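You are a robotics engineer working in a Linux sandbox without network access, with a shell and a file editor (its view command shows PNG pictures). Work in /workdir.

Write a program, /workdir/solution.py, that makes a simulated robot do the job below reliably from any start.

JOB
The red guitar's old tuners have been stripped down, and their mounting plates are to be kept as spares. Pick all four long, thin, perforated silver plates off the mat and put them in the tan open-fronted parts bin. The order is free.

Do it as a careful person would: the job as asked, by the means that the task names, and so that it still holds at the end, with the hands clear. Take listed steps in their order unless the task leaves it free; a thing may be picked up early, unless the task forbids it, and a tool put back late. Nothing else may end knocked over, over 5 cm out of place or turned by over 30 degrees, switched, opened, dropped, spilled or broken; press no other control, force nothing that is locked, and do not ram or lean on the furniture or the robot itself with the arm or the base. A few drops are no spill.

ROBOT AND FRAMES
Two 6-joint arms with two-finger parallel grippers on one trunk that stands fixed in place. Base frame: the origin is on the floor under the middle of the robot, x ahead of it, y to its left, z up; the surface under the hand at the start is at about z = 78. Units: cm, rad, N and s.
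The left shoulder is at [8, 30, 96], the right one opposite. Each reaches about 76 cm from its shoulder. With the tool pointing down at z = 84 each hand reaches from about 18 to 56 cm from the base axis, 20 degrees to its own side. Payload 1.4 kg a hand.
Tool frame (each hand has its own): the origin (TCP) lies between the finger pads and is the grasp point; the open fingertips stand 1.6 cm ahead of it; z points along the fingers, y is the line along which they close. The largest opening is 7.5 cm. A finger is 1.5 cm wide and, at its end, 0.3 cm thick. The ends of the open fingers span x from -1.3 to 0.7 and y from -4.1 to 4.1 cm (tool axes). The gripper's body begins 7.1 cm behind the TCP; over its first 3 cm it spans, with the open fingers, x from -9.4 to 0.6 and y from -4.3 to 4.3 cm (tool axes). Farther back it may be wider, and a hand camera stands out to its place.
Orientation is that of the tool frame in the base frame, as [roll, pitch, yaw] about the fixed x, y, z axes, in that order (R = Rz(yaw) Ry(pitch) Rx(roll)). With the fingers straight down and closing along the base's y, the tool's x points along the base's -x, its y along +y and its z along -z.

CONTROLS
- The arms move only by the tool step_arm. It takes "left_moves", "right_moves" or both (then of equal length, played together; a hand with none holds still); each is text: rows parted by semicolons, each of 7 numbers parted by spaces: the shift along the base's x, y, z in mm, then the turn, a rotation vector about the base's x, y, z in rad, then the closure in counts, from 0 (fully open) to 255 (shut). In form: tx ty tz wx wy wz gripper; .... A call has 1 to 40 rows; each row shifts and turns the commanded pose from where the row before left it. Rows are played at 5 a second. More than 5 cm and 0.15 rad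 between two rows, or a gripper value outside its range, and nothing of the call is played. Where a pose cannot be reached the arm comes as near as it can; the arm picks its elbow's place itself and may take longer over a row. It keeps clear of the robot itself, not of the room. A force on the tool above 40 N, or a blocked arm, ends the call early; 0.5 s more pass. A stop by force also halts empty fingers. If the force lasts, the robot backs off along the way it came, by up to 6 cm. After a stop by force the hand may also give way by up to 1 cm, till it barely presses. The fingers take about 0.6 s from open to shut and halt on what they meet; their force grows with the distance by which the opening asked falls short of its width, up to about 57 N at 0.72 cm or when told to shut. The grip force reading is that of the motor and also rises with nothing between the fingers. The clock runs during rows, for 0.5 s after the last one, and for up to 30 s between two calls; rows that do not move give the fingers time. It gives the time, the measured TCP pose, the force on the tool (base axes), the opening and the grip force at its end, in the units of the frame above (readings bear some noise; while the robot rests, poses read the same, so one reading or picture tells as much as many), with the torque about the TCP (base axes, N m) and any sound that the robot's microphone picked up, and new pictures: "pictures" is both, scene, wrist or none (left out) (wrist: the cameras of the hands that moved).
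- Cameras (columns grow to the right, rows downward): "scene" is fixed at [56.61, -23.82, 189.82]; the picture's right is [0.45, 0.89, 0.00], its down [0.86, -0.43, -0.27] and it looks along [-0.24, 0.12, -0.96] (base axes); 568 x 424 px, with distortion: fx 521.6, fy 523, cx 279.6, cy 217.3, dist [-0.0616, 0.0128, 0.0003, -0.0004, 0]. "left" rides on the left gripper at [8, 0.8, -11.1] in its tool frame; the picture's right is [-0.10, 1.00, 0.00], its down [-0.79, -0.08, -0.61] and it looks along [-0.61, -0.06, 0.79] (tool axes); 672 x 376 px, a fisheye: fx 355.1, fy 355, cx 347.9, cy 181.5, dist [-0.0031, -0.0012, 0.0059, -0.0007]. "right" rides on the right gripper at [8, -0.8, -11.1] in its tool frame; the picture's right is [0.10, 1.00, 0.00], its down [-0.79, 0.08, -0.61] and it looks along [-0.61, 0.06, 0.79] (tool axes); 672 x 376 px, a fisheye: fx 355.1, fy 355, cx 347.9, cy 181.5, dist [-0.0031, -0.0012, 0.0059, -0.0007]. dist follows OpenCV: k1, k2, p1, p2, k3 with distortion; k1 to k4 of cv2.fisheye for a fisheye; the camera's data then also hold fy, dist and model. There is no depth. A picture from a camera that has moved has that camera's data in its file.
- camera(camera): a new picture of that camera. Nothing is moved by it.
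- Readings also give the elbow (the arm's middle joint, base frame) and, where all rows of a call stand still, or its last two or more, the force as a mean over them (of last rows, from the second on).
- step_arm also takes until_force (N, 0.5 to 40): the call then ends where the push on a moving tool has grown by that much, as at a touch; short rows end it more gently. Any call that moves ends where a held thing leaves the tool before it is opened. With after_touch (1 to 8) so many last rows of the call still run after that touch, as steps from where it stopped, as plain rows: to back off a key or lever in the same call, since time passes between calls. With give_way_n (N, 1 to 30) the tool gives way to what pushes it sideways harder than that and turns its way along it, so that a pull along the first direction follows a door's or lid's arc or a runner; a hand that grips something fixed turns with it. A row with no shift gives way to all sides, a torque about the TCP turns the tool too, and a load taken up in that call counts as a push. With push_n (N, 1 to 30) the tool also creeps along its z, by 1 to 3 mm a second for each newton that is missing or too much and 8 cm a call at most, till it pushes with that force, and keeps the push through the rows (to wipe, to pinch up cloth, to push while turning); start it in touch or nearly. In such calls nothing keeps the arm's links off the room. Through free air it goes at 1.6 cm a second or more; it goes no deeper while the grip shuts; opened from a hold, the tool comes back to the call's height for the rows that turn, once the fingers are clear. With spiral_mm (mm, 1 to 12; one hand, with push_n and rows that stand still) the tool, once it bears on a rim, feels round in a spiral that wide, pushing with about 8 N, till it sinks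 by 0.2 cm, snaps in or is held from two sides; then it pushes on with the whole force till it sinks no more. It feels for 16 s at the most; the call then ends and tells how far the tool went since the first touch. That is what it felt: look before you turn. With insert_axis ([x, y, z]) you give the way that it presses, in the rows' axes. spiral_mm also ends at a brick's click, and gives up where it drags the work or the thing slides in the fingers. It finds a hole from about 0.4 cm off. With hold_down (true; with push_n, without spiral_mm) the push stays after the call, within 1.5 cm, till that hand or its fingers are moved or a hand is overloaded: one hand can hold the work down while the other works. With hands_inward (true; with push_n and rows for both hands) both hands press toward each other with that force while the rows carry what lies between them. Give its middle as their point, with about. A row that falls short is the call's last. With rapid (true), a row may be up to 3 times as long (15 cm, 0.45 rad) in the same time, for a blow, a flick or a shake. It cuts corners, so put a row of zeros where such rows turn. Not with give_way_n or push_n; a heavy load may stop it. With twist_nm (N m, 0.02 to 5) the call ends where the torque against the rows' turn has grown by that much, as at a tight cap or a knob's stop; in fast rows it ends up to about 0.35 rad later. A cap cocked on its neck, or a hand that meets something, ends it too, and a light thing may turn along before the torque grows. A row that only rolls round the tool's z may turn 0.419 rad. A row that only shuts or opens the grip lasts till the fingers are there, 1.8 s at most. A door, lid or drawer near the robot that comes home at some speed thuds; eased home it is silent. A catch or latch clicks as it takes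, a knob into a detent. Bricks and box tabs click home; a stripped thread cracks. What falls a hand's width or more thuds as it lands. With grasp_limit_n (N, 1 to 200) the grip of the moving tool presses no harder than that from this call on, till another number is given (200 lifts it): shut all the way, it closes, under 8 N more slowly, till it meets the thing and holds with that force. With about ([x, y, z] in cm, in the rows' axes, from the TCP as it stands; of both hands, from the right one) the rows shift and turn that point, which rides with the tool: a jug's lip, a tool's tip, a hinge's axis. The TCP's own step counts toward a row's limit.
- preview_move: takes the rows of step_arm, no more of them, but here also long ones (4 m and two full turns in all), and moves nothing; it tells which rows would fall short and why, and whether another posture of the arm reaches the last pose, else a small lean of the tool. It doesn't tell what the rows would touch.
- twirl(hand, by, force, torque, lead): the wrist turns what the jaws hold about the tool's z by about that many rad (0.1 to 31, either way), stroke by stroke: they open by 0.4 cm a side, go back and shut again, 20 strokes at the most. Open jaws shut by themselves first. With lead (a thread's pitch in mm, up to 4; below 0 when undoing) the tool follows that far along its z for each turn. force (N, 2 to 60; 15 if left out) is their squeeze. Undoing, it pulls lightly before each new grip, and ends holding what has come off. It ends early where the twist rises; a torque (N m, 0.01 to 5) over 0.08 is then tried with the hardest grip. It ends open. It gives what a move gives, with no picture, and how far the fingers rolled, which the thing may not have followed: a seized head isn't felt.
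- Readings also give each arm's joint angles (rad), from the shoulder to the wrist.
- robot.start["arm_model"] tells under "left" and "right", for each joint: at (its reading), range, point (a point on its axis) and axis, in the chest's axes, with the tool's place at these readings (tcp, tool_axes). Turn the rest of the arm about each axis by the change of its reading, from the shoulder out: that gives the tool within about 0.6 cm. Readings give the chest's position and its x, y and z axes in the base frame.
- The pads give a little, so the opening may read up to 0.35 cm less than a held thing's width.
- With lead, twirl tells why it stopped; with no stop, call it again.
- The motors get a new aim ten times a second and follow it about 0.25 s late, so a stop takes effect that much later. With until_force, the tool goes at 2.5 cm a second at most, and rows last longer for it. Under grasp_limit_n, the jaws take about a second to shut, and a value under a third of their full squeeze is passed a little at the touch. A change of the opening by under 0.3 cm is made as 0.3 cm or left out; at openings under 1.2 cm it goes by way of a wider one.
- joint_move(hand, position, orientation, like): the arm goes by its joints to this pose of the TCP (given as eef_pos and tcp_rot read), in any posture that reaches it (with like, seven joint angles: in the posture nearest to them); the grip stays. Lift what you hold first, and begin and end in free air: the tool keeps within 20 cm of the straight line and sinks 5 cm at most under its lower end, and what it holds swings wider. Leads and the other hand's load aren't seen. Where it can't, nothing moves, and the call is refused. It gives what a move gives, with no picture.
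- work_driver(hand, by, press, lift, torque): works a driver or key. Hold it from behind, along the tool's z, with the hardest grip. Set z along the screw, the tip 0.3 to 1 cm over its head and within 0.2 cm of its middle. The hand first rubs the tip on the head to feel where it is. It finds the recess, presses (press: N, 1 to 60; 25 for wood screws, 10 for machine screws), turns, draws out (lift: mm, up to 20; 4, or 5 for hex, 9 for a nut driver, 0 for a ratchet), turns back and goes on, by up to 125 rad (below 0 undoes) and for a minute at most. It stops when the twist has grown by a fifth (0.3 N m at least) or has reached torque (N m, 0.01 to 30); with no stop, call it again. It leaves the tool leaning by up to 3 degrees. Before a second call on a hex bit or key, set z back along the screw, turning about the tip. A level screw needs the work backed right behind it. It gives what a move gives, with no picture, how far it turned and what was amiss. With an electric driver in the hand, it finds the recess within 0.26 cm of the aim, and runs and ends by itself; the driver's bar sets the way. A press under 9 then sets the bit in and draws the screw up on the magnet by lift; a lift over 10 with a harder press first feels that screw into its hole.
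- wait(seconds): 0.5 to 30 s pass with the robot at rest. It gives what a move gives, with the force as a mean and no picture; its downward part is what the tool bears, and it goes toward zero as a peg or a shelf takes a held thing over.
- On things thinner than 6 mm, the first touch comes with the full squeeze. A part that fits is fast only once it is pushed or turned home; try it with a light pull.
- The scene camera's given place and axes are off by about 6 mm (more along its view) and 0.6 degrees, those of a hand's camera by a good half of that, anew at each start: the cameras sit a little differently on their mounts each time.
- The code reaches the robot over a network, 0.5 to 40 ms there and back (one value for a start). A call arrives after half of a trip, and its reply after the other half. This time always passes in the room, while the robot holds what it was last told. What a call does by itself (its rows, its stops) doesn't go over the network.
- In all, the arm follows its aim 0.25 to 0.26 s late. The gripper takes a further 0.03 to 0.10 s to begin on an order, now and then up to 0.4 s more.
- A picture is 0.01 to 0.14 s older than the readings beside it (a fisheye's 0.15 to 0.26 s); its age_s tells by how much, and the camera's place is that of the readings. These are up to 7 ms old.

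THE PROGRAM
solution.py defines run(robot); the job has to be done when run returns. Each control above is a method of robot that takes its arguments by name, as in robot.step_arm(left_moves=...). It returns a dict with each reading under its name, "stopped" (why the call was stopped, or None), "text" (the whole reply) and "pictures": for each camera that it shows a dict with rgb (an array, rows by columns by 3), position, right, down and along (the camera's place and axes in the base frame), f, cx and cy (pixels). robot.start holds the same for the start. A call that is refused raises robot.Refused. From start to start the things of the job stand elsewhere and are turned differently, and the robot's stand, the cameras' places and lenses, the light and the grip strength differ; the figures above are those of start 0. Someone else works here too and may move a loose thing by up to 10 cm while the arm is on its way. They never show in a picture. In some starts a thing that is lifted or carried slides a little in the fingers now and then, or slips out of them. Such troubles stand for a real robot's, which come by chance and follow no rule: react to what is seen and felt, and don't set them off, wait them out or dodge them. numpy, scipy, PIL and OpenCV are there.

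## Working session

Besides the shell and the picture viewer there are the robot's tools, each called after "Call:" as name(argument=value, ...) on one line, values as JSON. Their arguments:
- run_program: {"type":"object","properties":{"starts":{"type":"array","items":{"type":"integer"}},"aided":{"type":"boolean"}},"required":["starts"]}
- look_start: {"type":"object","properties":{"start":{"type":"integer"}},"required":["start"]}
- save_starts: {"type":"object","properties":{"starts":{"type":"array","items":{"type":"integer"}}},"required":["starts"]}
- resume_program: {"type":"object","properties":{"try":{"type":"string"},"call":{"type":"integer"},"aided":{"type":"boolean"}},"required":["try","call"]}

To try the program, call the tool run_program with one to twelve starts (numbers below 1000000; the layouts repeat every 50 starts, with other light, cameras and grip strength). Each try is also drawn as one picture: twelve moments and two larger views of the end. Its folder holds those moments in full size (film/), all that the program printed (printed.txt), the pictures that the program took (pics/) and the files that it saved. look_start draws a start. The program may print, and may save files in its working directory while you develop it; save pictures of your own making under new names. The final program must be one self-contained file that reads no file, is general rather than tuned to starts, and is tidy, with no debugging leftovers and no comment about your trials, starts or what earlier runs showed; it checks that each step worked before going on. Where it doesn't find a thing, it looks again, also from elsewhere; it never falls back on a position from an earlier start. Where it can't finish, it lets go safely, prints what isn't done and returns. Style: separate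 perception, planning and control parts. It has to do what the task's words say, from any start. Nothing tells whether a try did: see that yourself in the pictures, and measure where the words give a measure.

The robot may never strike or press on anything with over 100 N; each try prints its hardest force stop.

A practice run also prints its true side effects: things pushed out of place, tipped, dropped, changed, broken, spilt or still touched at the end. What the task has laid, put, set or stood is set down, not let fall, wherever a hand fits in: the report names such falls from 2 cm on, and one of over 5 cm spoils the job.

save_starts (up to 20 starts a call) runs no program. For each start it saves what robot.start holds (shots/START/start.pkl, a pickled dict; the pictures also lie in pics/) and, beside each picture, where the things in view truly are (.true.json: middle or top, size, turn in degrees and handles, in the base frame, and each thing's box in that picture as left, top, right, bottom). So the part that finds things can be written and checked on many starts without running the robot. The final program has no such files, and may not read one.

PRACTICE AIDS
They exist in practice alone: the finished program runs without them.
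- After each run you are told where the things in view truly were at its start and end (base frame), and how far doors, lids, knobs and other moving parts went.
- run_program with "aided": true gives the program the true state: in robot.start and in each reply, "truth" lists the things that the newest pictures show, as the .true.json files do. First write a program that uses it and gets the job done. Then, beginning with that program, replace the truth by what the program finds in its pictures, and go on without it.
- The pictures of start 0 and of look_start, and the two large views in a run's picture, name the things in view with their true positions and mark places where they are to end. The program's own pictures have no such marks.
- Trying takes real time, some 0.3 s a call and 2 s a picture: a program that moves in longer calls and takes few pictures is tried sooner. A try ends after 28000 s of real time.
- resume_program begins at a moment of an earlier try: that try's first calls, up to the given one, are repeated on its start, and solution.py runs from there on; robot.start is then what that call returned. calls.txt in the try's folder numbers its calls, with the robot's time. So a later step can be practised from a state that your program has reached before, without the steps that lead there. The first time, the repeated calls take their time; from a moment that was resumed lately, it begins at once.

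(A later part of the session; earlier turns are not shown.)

```bash
cd /workdir; cat dev/p1.py dev/p3.py
```

```text
"""Pick the four tuner plates off the mat and lay them in the parts bin.

Units are cm, rad and N. Poses are 4 x 4 matrices in the base frame.

Models      shapes of the plate, the bin and the hand; the arm's kinematics
Perception  finds the bin and the plates, and where each hand truly is
Planning    chooses a hand, a pinch, a place in the bin and clear ways between
Control     plays the plans, and checks every step before it goes on
"""
import itertools
from dataclasses import dataclass, field, replace

import cv2
import numpy as np
from scipy.optimize import least_squares, minimize
from scipy.spatial.transform import Rotation

# =============================================================================
# Models
# =============================================================================

PLATE_COUNT = 4
MAT_Z = 78.0
PLATE_HALF = np.array([5.9, 0.9, 0.2])
PLATE_Z = MAT_Z + PLATE_HALF[2]
PLATE_HOLES = (-3.6, 0.0, 3.6)
PLATE_NOTCHES = (-2.6, 1.0, 4.6)
PLATE_HALF_OUTLINE = np.array([
    (5.78, 0.0), (5.9, 0.3), (5.8, 0.66), (5.5, 0.86), (4.95, 0.88), (4.82, 0.62), (4.38, 0.62),
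    (4.24, 0.9), (1.36, 0.89), (1.22, 0.62), (0.78, 0.62), (0.64, 0.9), (-2.24, 0.89),
    (-2.38, 0.62), (-2.82, 0.62), (-2.96, 0.9), (-5.0, 0.88), (-5.5, 0.84), (-5.8, 0.66),
    (-5.9, 0.3)])

# The bin's frame lies on the mat under its middle, with x toward the open front.
BIN_TOP = np.array([11.72, 7.47, 12.5])
BIN_FOOT = np.array([11.5, 7.12, 0.0])
BIN_LIP = 6.5
BIN_FLOOR = 0.5
BIN_SOLIDS = np.array([
    [(-11.75, 6.7, 0), (11.75, 7.5, 12.5)],         # side walls
    [(-11.75, -7.5, 0), (11.75, -6.7, 12.5)],
    [(-11.75, -7.5, 0), (-11.0, 7.5, 12.5)],        # back wall and its ledge
    [(-11.75, -7.5, 11.0), (-10.2, 7.5, 12.5)],
    [(10.95, -7.5, 0), (11.75, 7.5, 6.6)],          # front lip
    [(-11.0, -6.7, 0), (-2.4, 6.7, 3.2)]])          # the parts kept at the back
TRUNK_SOLID = np.array([[(-15, -40, 84), (13.5, 40, 93)]])

FULL_OPENING = 7.5
FINGERTIP = np.array([-0.05, 0.0, 1.5])
TIP_HALF_WIDTH = 0.75
CAMERA_IN_TOOL = np.array([8.0, 0.0, -11.1])
TOOL_DOWN = np.diag([-1.0, 1.0, -1.0, 1.0])


def shift(x=0.0, y=0.0, z=0.0):
    """Translations; like turn(), it takes numbers or arrays."""
    offset = np.stack(np.broadcast_arrays(x, y, z), -1)
    pose = np.tile(np.eye(4), offset.shape[:-1] + (1, 1))
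    pose[..., :3, 3] = offset
    return pose


def turn(axis, angle):
    i, j = {"x": (1, 2), "y": (2, 0), "z": (0, 1)}[axis]
    pose = np.tile(np.eye(4), np.shape(angle) + (1, 1))
    pose[..., i, i] = pose[..., j, j] = np.cos(angle)
    pose[..., j, i] = np.sin(angle)
    pose[..., i, j] = -np.sin(angle)
    return pose


def make_pose(rotation, position):
    pose = shift(*position)
    pose[:3, :3] = rotation
    return pose


def flat_pose(x, y, z, yaw):
    return shift(x, y, z) @ turn("z", yaw)


def yaw_of(pose):
    return np.arctan2(pose[..., 1, 0], pose[..., 0, 0])


def apply(pose, points):
    return points @ np.swapaxes(pose[..., :3, :3], -1, -2) + pose[..., None, :3, 3]


def nudge(pose, step):
    """The pose shifted by step[:3] and turned about its origin by the vector step[3:]."""
    return make_pose(Rotation.from_rotvec(step[3:]).as_matrix() @ pose[:3, :3],
                     pose[:3, 3] + step[:3])


def step_between(first, second):
    """The inverse of nudge()."""
    rotation = Rotation.from_matrix(second[:3, :3] @ first[:3, :3].T)
    return np.r_[second[:3, 3] - first[:3, 3], rotation.as_rotvec()]


def gap_between(first, second):
    step = step_between(first, second)
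    return np.linalg.norm(step[:3]), np.linalg.norm(step[3:])


def straight_way(first, second, length=2.0, angle=0.1):
    """Evenly spaced poses after the first, up to and with the second."""
    distance, rotation = gap_between(first, second)
    count = max(1, int(np.ceil(max(distance / length, rotation / angle))))
    step = step_between(first, second)
    return np.array([nudge(first, step * k / count) for k in range(1, count + 1)])


def grid(*axes):
    """All combinations of the values, one array for each axis."""
    return np.array(list(itertools.product(*axes)), float).T


def box_skin(low, high, spacing=1.3):
    """Points on the surface of a box."""
    axes = [np.linspace(a, b, int(np.ceil((b - a) / spacing)) + 1) for a, b in zip(low, high)]
    points = grid(*axes).T
    return points[(np.isclose(points, low) | np.isclose(points, high)).any(1)]


def finger_points(opening, side):
    """Points on the back of one finger (side is 1 or -1), in the tool frame."""
    points, front = [], FINGERTIP[0] + TIP_HALF_WIDTH
    for z, rear, thickness in [
            (1.5, -0.8, 0.3), (0.8, -1.3, 0.5), (-0.3, -2.2, 0.9), (-1.6, -3.3, 1.3),
            (-2.8, -4.4, 1.7), (-3.9, -5.7, 2.1), (-4.7, -7.3, 2.4), (-5.5, -9.3, 2.6),
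            (-6.5, -9.3, 2.6)]:
        along = np.linspace(rear, front, int(np.ceil((front - rear) / 1.3)) + 1)
        points += [(x, side * (opening / 2 + thickness), z) for x in along]
        points += [(x, side * opening / 2, z) for x in (rear, front)]
    return np.array(points)


def _palm_points():
    angle, z = grid(np.arange(10) * np.pi / 5, np.arange(-19.0, -10.0, 1.9))
    motor = np.c_[-4.4 + 3.0 * np.cos(angle), 3.0 * np.sin(angle), z]
    camera = apply(shift(8.75, 0, -12.05) @ turn("y", -0.66),
                   box_skin((-1.15, -2.0, -1.15), (1.15, 2.0, 1.15), 2.0))
    stalk = grid(np.arange(-1.0, 8.0, 1.2), (-1.0, 1.0), (-11.5,)).T
    return np.vstack([box_skin((-9.4, -4.3, -10.1), (0.6, 4.3, -7.1), 1.5),
                      box_skin((-9.4, -1.8, -12.0), (-7.4, 1.8, -10.1), 2.0),
                      motor, camera, stalk])


PALM_POINTS = _palm_points()
PLATE_POINTS = box_skin(-PLATE_HALF, PLATE_HALF, 1.8)


def hand_points(opening, load=None):
    """The hand's surface in the tool frame, with a plate held at the pose `load`."""
    parts = [finger_points(opening, 1), finger_points(opening, -1), PALM_POINTS]
    return np.vstack(parts if load is None else parts + [apply(load, PLATE_POINTS)])


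class Kinematics:
    """One arm's joints and links, and the running estimate of how its readings err.

    The true tool pose is forward(readings + error[:6]), shifted by error[6:].
    """

    SHOULDER, UPPER_ARM, FOREARM, WRIST = 2.0, 26.4, (-6.0, 24.5), 7.4
    TOOL = (4.4, 0.0, 16.63)
    ELBOW_MIN = 0.5                     # below this the arm is all but stretched out
    ERROR_SPREAD = np.array([0.015, 0.02, 0.03, 0.06, 0.06, 0.06, 1.0, 1.0, 0.7])
    ERROR_DRIFT = np.array([0.002, 0.002, 0.003, 0.012, 0.012, 0.012, 0.15, 0.15, 0.15])

    def __init__(self, start, side):
        model = start["arm_model"][side]
        self.side = side
        self.base = np.array(start["chest position"]) + [*model["point"][0][:2], 0.0]
        self.sign = np.sign(model["axis"][0][2])
        self.low, self.high = np.delete(np.array(model["range"]), 2, 0).T
        self.low[2] = self.ELBOW_MIN
        self.forget_error()

    def forget_error(self):
        self.error = np.zeros(9)
        self.covariance = np.diag(self.ERROR_SPREAD ** 2)

    def forward(self, joints):
        q = np.moveaxis(np.asarray(joints), -1, 0)
        return (shift(*self.base) @ turn("z", self.sign * q[0]) @ shift(x=self.SHOULDER)
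                @ turn("y", q[1]) @ shift(z=self.UPPER_ARM)
                @ turn("y", q[2]) @ shift(x=self.FOREARM[0], z=self.FOREARM[1])
                @ turn("y", q[3]) @ shift(z=self.WRIST)
                @ turn("x", self.sign * (q[4] - np.pi / 2)) @ turn("z", self.sign * q[5])
                @ shift(*self.TOOL))

    def true_pose(self, joints, error=None):
        error = self.error if error is None else error
        return shift(*error[6:]) @ self.forward(joints + error[:6])

    def joints_for(self, pose):
        """The readings at which the tool truly has this pose; stretched out if it is too far."""
        wrist = (pose @ shift(*-np.array(self.TOOL)))[..., :3, 3] - self.base - self.error[6:]
        swing = np.arctan2(wrist[..., 1], wrist[..., 0])
        local = turn("z", -swing) @ pose
        dip = np.arctan2(local[..., 0, 2], local[..., 2, 2]) % (2 * np.pi)
        out = np.hypot(wrist[..., 0], wrist[..., 1]) - self.SHOULDER - self.WRIST * np.sin(dip)
        up = wrist[..., 2] - self.WRIST * np.cos(dip)
        upper, fore = self.UPPER_ARM, np.hypot(*self.FOREARM)
        cosine = np.clip((out ** 2 + up ** 2 - upper ** 2 - fore ** 2) / (2 * upper * fore), -1, 1)
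        bend = np.arccos(cosine)
        shoulder = np.arctan2(out, up) - np.arctan2(fore * np.sin(bend), upper + fore * cosine)
        elbow = bend - np.arctan2(*self.FOREARM)
        return np.stack([
            self.sign * swing, shoulder, elbow, dip - shoulder - elbow,
            np.pi / 2 - self.sign * np.arcsin(np.clip(local[..., 1, 2], -1, 1)),
            self.sign * np.arctan2(local[..., 1, 0], local[..., 1, 1])], -1) - self.error[:6]

    def slacks(self, joints):
        """How far each joint is from its nearer end."""
        slacks = np.minimum(joints - self.low, self.high - joints)
        slacks[..., 2] *= 0.4           # a nearly straight elbow has little reach left to give
        return slacks

    def slack_at(self, poses):
        return self.slacks(self.joints_for(poses)).min(-1)


# =============================================================================
# Planning
# =============================================================================

PINCH_OPENING = 3.6
RELEASE_OPENING = 2.8
RAKE_GAP = 0.7                  # raking fingertips come down this far from the plate's edge
LEAST_ROOM = 0.55               # between the hand and the bin, in any planned pose
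LEAST_SLACK = 0.05              # between a joint and its end
TRAVEL_Z = MAT_Z + BIN_TOP[2] + 2.0
NEAR_HEIGHT = 1.3               # the fingertips stop this far over the mat for a last look
RESTAGE_COST = 6.0              # of setting a plate down on the mat to take it another way
LANES = (-1.3, 1.3)             # plates are laid to either side of the bin's middle in turn
LAYING_X = 4.25                 # where a plate's middle goes, in the bin's frame

# For bending paths, the bin's walls are thickened on the side away from the hand.
BIN_FROM_OUTSIDE = np.array([[(-11.75, -7.5, -20), (11.75, 7.5, 12.5)]])
BIN_FROM_INSIDE = BIN_SOLIDS + np.array([
    [(-6, 0, -9), (0, 6, 0)], [(-6, -6, -9), (0, 0, 0)], [(-6, 0, -9), (0, 0, 0)],
    [(-6, 0, 0), (0, 0, 0)], [(0, 0, -9), (1, 0, 0)], [(0, 0, -9), (0, 0, 0)]])
BIN_AS_PIT = np.vstack([BIN_FROM_INSIDE, [[(10.95, -13.5, -9), (24, 13.5, 6.6)]]])
HAND_MARKS = np.array([FINGERTIP, CAMERA_IN_TOOL, (-9.4, 4.3, -7.1), (-9.4, -4.3, -7.1)])
WAYPOINTS = 10


def fingertips_at(pitch, roll):
    """Tool poses with the fingertips standing on the origin; leaning, they stand on a corner."""
    foot = shift(-FINGERTIP[0] - TIP_HALF_WIDTH * np.tanh(pitch / 0.15), 0, -FINGERTIP[2])
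    return turn("x", roll) @ turn("y", -pitch) @ TOOL_DOWN @ foot


def grip_pose(along, pitch, roll=0.0, end=0.0):
    """The tool's pose in a pinched plate's frame."""
    return turn("z", end) @ shift(along, 0, -PLATE_HALF[2]) @ fingertips_at(pitch, roll)


def pinched_load(plate, tool):
    """The plate's pose in the tool frame, once the fingers have squared it up between them."""
    tool = np.linalg.inv(plate) @ tool
    if tool[1, 1] < 0:
        tool = turn("z", np.pi) @ tool
    pitch = np.arctan2(-tool[2, 0], -tool[2, 2])
    along = (tool @ np.linalg.inv(fingertips_at(pitch, 0.0)))[0, 3]
    return np.linalg.inv(grip_pose(along, pitch))


def shortfall(value, wanted):
    """A cost that rises from 0 where the value is as wanted to 1 where it is zero."""
    return np.clip(1 - value / wanted, 0, None) ** 2


def box_distances(points, boxes):
    """Each point's distance from the nearest box; negative inside it."""
    coordinates = [np.ascontiguousarray(points[..., k], np.float32) for k in range(3)]
    nearest = np.inf
    for low, high in boxes.astype(np.float32):
        x, y, z = (np.maximum(a - v, v - b) for a, b, v in zip(low, high, coordinates))
        outside = np.sqrt(np.maximum(x, 0) ** 2 + np.maximum(y, 0) ** 2 + np.maximum(z, 0) ** 2)
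        nearest = np.minimum(nearest, outside + np.minimum(np.maximum(np.maximum(x, y), z), 0))
    return nearest


def room_around(bench, poses, points):
    """For each tool pose, the room between the points and the bin or the robot's trunk."""
    to_bin = box_distances(apply(np.linalg.inv(bench.bin) @ poses, points), BIN_SOLIDS)
    to_trunk = box_distances(apply(poses, points[::4]), TRUNK_SOLID)
    return np.minimum(to_bin.min(-1), to_trunk.min(-1) - 1.5)


def lowest_z(poses, points):
    return (poses[..., 2, :3] @ points.T).min(-1) + poses[..., 2, 3]


def densify(path, parts=3):
    """A joint path with more waypoints."""
    steps = np.linspace(0, len(path) - 1, parts * (len(path) - 1) + 1)
    return np.stack([np.interp(steps, np.arange(len(path)), q) for q in path.T], 1)


def cheapest(prices, extra_cost, patience):
    """The index and total of the best option; extra_cost(index) is only worked out as needed."""
    best, best_total = None, np.inf
    for index in np.argsort(prices)[:patience]:
        if prices[index] >= best_total:
            break
        total = prices[index] + extra_cost(index)
        if total < best_total:
            best, best_total = index, total
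    return best, best_total


# ---- Ways between a low pose and the free air above the bin -----------------

def room_lacks(bench, poses, points, wanted, solids):
    """A residual for each point that has less than the wanted room at each tool pose."""
    room = box_distances(apply(np.linalg.inv(bench.bin) @ poses, points), solids)
    lack = np.clip(wanted - room, 0, None)
    return 0.1 * lack + 0.12 * lack ** 2


def smoothest_path(path, terms, rounds):
    """Levenberg-Marquardt steps on a joint path. Gives the path and its cost.

    terms(paths) gives residuals for each waypoint, and marks that are to move smoothly.
    """
    count, probe, damping = len(path), 1e-3, 20.0
    stiffness = np.vstack([0.08 * np.diff(np.eye(count), 1, 0), 0.3 * np.diff(np.eye(count), 2, 0)])
    coupling = stiffness.T @ stiffness

    def cost_of(candidate):
        local, marks = terms(candidate[None])
        return (local ** 2).sum() + ((stiffness @ marks[0]) ** 2).sum()

    cost = cost_of(path)
    for _ in range(rounds):
        local, marks = terms(path + probe * np.vstack([np.zeros(6), np.eye(6)])[:, None])
        d_local, d_marks = (((v[1:] - v[0]) / probe).transpose(1, 0, 2) for v in (local, marks))
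        hessian = np.einsum("kl,kim,ljm->kilj", coupling, d_marks, d_marks, optimize=True)
        hessian[range(count), :, range(count)] += d_local @ d_local.transpose(0, 2, 1)
        hessian = hessian.reshape(6 * count, -1)
        slope = (d_local @ local[0][..., None] + d_marks @ (coupling @ marks[0])[..., None]).ravel()
        for _ in range(9):
            step = np.linalg.solve(hessian + damping * np.eye(len(slope)), -slope).reshape(-1, 6)
< truncated lines 350-420 >
...e held at `load` (tool frame) in the free front of the bin, or None."""
    hand, plate = hand_points(RELEASE_OPENING), apply(load, PLATE_POINTS)
    points = np.vstack([hand, plate])
    plate_room = np.minimum(np.linspace(0.7, 4.0, WAYPOINTS), 1.6)[:, None]
    to_bin = np.linalg.inv(bench.bin)

    def crowding(poses):
        return np.concatenate([room_lacks(bench, poses, hand, 2.2, BIN_FROM_INSIDE),
                               3 * room_lacks(bench, poses, plate, plate_room, BIN_AS_PIT)], -1)

    def misses(poses):
        lying = to_bin @ poses @ load
        return np.stack([
            4 * (lowest_z(lying, PLATE_POINTS) - BIN_FLOOR), 1.6 * (lying[:, 0, 3] - LAYING_X),
            0.3 * (lying[:, 1, 3] - lane), 9 * lying[:, 2, 0], 2 * lying[:, 2, 1],
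            1.5 * lying[:, 1, 0]], -1)

    best = None
    for end in (0, np.pi):
        rest = bench.bin @ flat_pose(LAYING_X, lane, BIN_FLOOR + PLATE_HALF[2], end) \
            @ np.linalg.inv(load)
        if arm.slacks(arm.joints_for(rest))[5] < -0.3:
            continue
        path, cost = bend_climb(arm, rest, points, crowding, misses)
        poses = arm.true_pose(densify(path))
        lying = to_bin @ poses[0] @ load
        possible = (arm.slacks(path).min() >= LEAST_SLACK / 2
                    and room_around(bench, poses, hand).min() >= LEAST_ROOM
                    and room_around(bench, poses, plate).min() >= 0.2
                    and lying[2, 3] - BIN_FLOOR < 1.6 and 2.5 < lying[0, 3] < 6.0
                    and abs(lying[1, 3]) < 4.0 and cost < 12.0
                    and lowest_z(poses[-1], points) > TRAVEL_Z - 0.7)
        if possible and (best is None or cost < best.cost):
            best = Laying(to_bin @ arm.true_pose(path), cost)
    return best


def choose_laying(arm, bench, load, laid):
    """A laying in the next lane, else wherever there is one, or None."""
    lane = LANES[laid % len(LANES)]
    layings = (plan_laying(arm, bench, load, y) for y in (lane, 0.0, -lane))
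    return next(filter(None, layings), None)


def laying_cost(arm, bench, along, pitch):
    key = arm.side, along, pitch
    if key not in bench.layings:
        laying = plan_laying(arm, bench, np.linalg.inv(grip_pose(along, pitch)))
        bench.layings[key] = laying.cost if laying else np.inf
    return bench.layings[key]


# ---- Going down to the mat --------------------------------------------------

ALONGS = (-3.6, -1.8, 0.0, 1.8, 3.6)            # between the plate's notches
PITCHES = np.radians((-16, -8, 0, 8, 16, 25, 33, 40))


@dataclass
class Touch:
    """A hand's way down to a plate's place on the mat. Tool poses are in that plate's frame."""
    side: str
    plate: np.ndarray
    opening: float
    down: np.ndarray            # with the fingertips on the mat
    way: np.ndarray             # from just over that, up to travel height
    cost: float
    slide: np.ndarray = None    # for raking: how the fingertips then move


def standing_costs(arm, bench, poses, opening, others, wanted_room=2.5):
    """What speaks against each of these poses with the fingertips on the mat; inf rules it out."""
    costs = np.full(len(poses), np.inf)
    slack = np.minimum(arm.slack_at(poses), arm.slack_at(shift(z=NEAR_HEIGHT) @ poses))
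    usable = (slack >= LEAST_SLACK) & (lowest_z(poses, PALM_POINTS) > MAT_Z + 1.5)
    if not usable.any():
        return costs
    poses, points = poses[usable], hand_points(opening)
    room = room_around(bench, poses, points)
    placed = apply(poses, points)
    crowding = shortfall(on_map(bench.bulky_room, placed), 2.0) * (placed[..., 2] < MAT_Z + 5.5)
    cost = (4 * shortfall(slack[usable], 0.22) + 14 * shortfall(room, wanted_room)
            + 6 * crowding.max(1))
    tips = placed[:, points[:, 2] > 0.5]
    for other in others:
        gap = box_distances(apply(np.linalg.inv(other), tips), np.array([(-PLATE_HALF, PLATE_HALF)]))
        cost += 5 * shortfall(gap.min(1), 0.8)
    costs[usable] = np.where(room >= LEAST_ROOM, cost, np.inf)
    return costs


def way_up(arm, bench, down, points):
    """Tool poses from just over a pose on the mat up to travel height, or None."""
    path = plan_climb(arm, bench, shift(z=NEAR_HEIGHT) @ down, points)
    return None if path is None else arm.true_pose(path)


def choose_touch(arms, bench, plates, downs, opening, prices, onward_cost):
    """The cheapest of these options that has a clear way down. prices is arms by options."""
    plates, found = np.broadcast_to(plates, downs.shape), {}

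    def extra_cost(index):
        arm, option = arms[index // len(downs)], index % len(downs)
        total = prices.flat[index] + onward_cost(arm, option)
        if total >= min((touch.cost for touch in found.values()), default=np.inf):
            return np.inf
        load = np.linalg.inv(downs[option]) if opening else None
        way = way_up(arm, bench, plates[option] @ downs[option], hand_points(opening, load))
        if way is None:
            return np.inf
        found[index] = Touch(arm.side, plates[option], opening, downs[option],
                             np.linalg.inv(plates[option]) @ way, total)
        return total - prices.flat[index]

    index, _ = cheapest(prices.ravel(), extra_cost, 400)
    return (None, None) if index is None else (found[index], index % len(downs))


def repeat_costs(arm, poses, failures):
    """A cost for resembling poses at which this arm has come away empty."""
    costs = np.zeros(len(poses))
    for side, pose in failures:
        apart = np.linalg.norm(poses[:, :3] - pose[:3], axis=1) @ (1.5, 1.5, 1.5, 0.3)
        costs += 2.5 * np.exp(-apart ** 2 / 2) * (side == arm.side)
    return costs


def plan_pinch(arms, bench, plate, others, failures=()):
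    """The best way to pinch this plate with its onward way in mind, or None."""
    along, pitch, roll, end = grid(ALONGS, PITCHES, np.radians((-4, 0, 4)), (0, np.pi))
    grips = grip_pose(along, pitch, roll, end)
    manner = 0.3 * (along / 3.6) ** 2 + 0.8 * ((pitch - 0.15) / 0.5) ** 4 + 7 * np.abs(roll)
    prices = np.array([manner + standing_costs(arm, bench, plate @ grips, PINCH_OPENING, others)
                       + repeat_costs(arm, plate @ grips, failures) for arm in arms])
    touch, _ = choose_touch(
        arms, bench, plate, grips, PINCH_OPENING, prices,
        lambda arm, k: min(laying_cost(arm, bench, along[k], pitch[k]), RESTAGE_COST))
    return touch


def lying_costs(bench, plates, others):
    """What speaks against leaving a plate at each of these places; inf rules it out."""
    spine = apply(plates, np.c_[np.linspace(-5.5, 5.5, 6), np.zeros((6, 2))])
    bare = on_map(bench.bare_room, spine).min(-1)
    gap = box_distances(apply(np.linalg.inv(bench.bin), spine), BIN_FROM_OUTSIDE).min(-1)
    for other in others:
        box = np.array([(-PLATE_HALF, PLATE_HALF)])
        gap = np.minimum(gap, box_distances(apply(np.linalg.inv(other), spine), box).min(-1))
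    costs = 6 * shortfall(bare, 3.0) + 4 * shortfall(gap, 5.0)
    return np.where(gap > 1.5, costs, np.inf)


def pushed(contact, direction, length):
    """Where a plate ends, in its own frame, that a fingertip pushes straight at one point."""
    gyration, yaw = PLATE_HALF[0] ** 2 / 3, 0.0
    for _ in range(10):
        x, y, _ = turn("z", yaw)[:3, :3] @ contact
        yaw += length / 10 * (x * direction[1] - y * direction[0]) / (gyration + x * x + y * y)
    return shift(*(contact + length * direction)) @ turn("z", yaw) @ shift(*-contact)


def plan_rake(arms, bench, plate, others, failures=()):
    """The best way to slide this plate with shut fingertips, to where it can be pinched."""
    strokes = [(np.array([along, -way * PLATE_HALF[1], 0]), np.array([0, way, 0]), length)
               for along in (-3.6, 0, 3.6) for way in (1, -1) for length in (3.5, 6.0)]
    strokes += [(np.array([-way * PLATE_HALF[0], 0, 0]), np.array([way, 0, 0]), length)
                for way in (1, -1) for length in (4.0, 8.0)]
    results = plate @ np.array([pushed(*stroke) for stroke in strokes])
    result_costs, pinch_costs = lying_costs(bench, results, others), {}

    def onward_cost(_, option):
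        k = which[option]
        if k not in pinch_costs:
            pinch = plan_pinch(arms, bench, results[k], others)
            pinch_costs[k] = pinch.cost if pinch else 20 + 2 * reach_of(arms, results[k])
        return pinch_costs[k]

    which, heading, pitch, roll = grid(
        np.flatnonzero(result_costs < np.inf), np.arange(16) * np.pi / 8,
        np.radians((-26, -14, 0, 14, 28, 40)), np.radians((-22, -12, 0, 12, 22)))
    which = which.astype(int)
    if not len(which):
        return None
    contact, direction, length = (np.array(values)[which] for values in zip(*strokes))
    stances = turn("z", heading) @ fingertips_at(pitch, roll)
    tips = apply(stances, hand_points(0.0)[hand_points(0.0)[:, 2] > 0.5])
    ahead = np.where(tips[..., 2] < 0.6, (tips * direction[:, None]).sum(-1), 0).max(1)
    back = (RAKE_GAP + ahead)[:, None] * direction
    downs = shift(*(contact - back - (0, 0, PLATE_HALF[2])).T) @ stances
    slides = (length + RAKE_GAP + 0.25)[:, None] * direction
    manner = (3.0 + result_costs[which] + 0.08 * length + 0.15 * np.abs(contact[:, 0])
              + (pitch / 0.6) ** 2 + (roll / 0.4) ** 2)
    prices = np.array([
        manner + repeat_costs(arm, plate @ downs, failures) + np.maximum(*(
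            standing_costs(arm, bench, plate @ poses, 0.0, others, 1.5)
            for poses in (downs, shift(*slides.T) @ downs))) for arm in arms])
    touch, option = choose_touch(arms, bench, plate, downs, 0.0, prices, onward_cost)
    return touch and replace(touch, slide=slides[option])


def reach_of(arms, plate):
    """How far the plate lies from the nearer shoulder, as a share of an arm's length."""
    return min(np.linalg.norm(plate[:3, 3] - arm.base) for arm in arms) / 76


def plan_next(arms, bench, failures):
    """The easiest next thing to do with any plate on the mat, or None."""
    def best(planner):
        touches = [planner(arms, bench, plate, bench.plates[:k] + bench.plates[k + 1:], failures)
                   for k, plate in enumerate(bench.plates)]
        return min(filter(None, touches), key=lambda touch: touch.cost, default=None)

    pinch = best(plan_pinch)
    rake = best(plan_rake) if pinch is None or pinch.cost > 6.5 else None
    return min(filter(None, (pinch, rake)), key=lambda touch: touch.cost, default=None)


def plan_staging(arms, arm, bench, load):
    """Where to set the held plate down on the mat, so that it can be taken better, or None."""
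    x, y, yaw = grid(np.arange(26, 62, 3), np.arange(-45, 46, 3), np.arange(24) * np.pi / 12)
    places = flat_pose(x, y, PLATE_Z, yaw)
    grip = np.linalg.inv(load)
    prices = 2 * lying_costs(bench, places, bench.plates)
    prices += 0.04 * np.linalg.norm(places[:, :3, 3] - bench.bin[:3, 3], axis=1)
    usable = (prices < 4.0) & (arm.slack_at(places @ grip) >= LEAST_SLACK)
    places, prices = places[usable], prices[usable]

    next_grips = sorted(((laying_cost(other, bench, along, pitch), k, along, pitch)
                         for k, other in enumerate(arms) for along in ALONGS for pitch in PITCHES))
    outlook = np.full(len(places), 2 * RESTAGE_COST)
    for cost, k, along, pitch in next_grips[:8]:
        for end in (0, np.pi):
            poses = places @ grip_pose(along, pitch, 0, end)
            outlook = np.minimum(outlook, cost + 4 * shortfall(arms[k].slack_at(poses), 0.22))
    prices = prices + 4 * shortfall(arm.slack_at(places @ grip), 0.22) + outlook
    chosen = np.argsort(prices)[:300]
    places, outlook = places[chosen], outlook[chosen]
    prices = prices[chosen] + standing_costs(arm, bench, places @ grip, RELEASE_OPENING, bench.plates)

    def onward_cost(_, option):
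        pinch = plan_pinch(arms, bench, places[option], bench.plates)
        return max((pinch.cost if pinch else 25.0) - outlook[option] - 1.5, 0.0)

    touch, _ = choose_touch([arm], bench, places, np.broadcast_to(grip, places.shape),
                            RELEASE_OPENING, prices[None], onward_cost)
    return touch


# ---- Looking with a hand's camera -------------------------------------------

def in_sight(poses, points):
    """For each tool pose, which points its camera has in view beside the fingers."""
    x, y, z = np.moveaxis(apply(np.linalg.inv(poses), points) - CAMERA_IN_TOOL, -1, 0)
    ahead, aside = np.arctan2(-x, z), np.abs(np.arctan2(y, np.hypot(x, z)))
    return (ahead > 0.25) & (ahead < np.minimum(0.42 + 0.7 * aside, 0.9)) & (aside < 0.65)


def plan_look(arm, bench, subjects):
    """The posture, above all things, from which the camera sees most of these sets of points."""
    x, y, z, heading, pitch = grid(np.arange(24, 66, 5), np.arange(-50, 51, 6), TRAVEL_Z + np.array(
        (3, 8)), np.arange(-6, 7) * np.pi / 8, (-0.2, 0.05, 0.3, 0.55))
    poses = flat_pose(x, y, z, heading) @ fingertips_at(pitch, 0.0)
    poses = poses[arm.slack_at(poses) > 0.15]
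    sights = [in_sight(poses, points) for points in subjects]

    def worth(index):
        eye = apply(poses[index], CAMERA_IN_TOOL[None])[0]
        total = 0.0
        for points, sight in zip(subjects, sights):
            seen = sight[index] & ((points[:, 2] > MAT_Z + 1) | ~meets_bin(bench.bin, eye, points))
            total += np.sqrt(seen @ np.clip(30 / np.linalg.norm(points - eye, axis=1), 0, 1) ** 2
                             / len(points))
        return total

    promising = np.argsort(-sum(np.sqrt(sight.mean(1)) for sight in sights))[:400]
    joints = arm.joints_for(poses[promising])
    strain = 0.15 * np.abs(joints[:, 5]) + 0.2 * np.abs(joints[:, 4] - np.pi / 2)
    return joints[np.argmax([worth(index) for index in promising] - strain)]


def landmarks(bench):
    """Points on the bin's rim and on each plate."""
    rim = apply(bench.bin, BIN_EDGES[0][BIN_EDGES[0][:, 2] > BIN_LIP][::4])
    return [rim, rim] + [apply(plate, PLATE_EDGES[0][::12]) for plate in bench.plates]


def search_areas(bench):
    """Patches of the mat around the bin; those that the scene camera sees worst come first."""
    areas, misses = [], []
    for distance in (5.0, 17.0):
        for angle in np.arange(8) * np.pi / 4:
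            rim = (BIN_TOP[:2] + distance) * (np.cos(angle), np.sin(angle))
            middle = apply(bench.bin, np.array([[*rim, 0.2]]))
            points = middle + grid((-4, -2, 0, 2, 4), (-4, -2, 0, 2, 4), [0]).T
            points = points[(np.abs(apply(np.linalg.inv(bench.bin), points)) > BIN_TOP).any(1)]
            unseen = (meets_bin(bench.bin, bench.view.camera[:3, 3], points)
                      | (sample(bench.view.open, bench.view.project(points)) < 0.9))
            if 18 < middle[0, 0] < 75:
                areas.append(points)
                misses.append(unseen.mean() - 0.01 * distance)
    return [areas[k] for k in np.argsort(misses)[::-1]]
```

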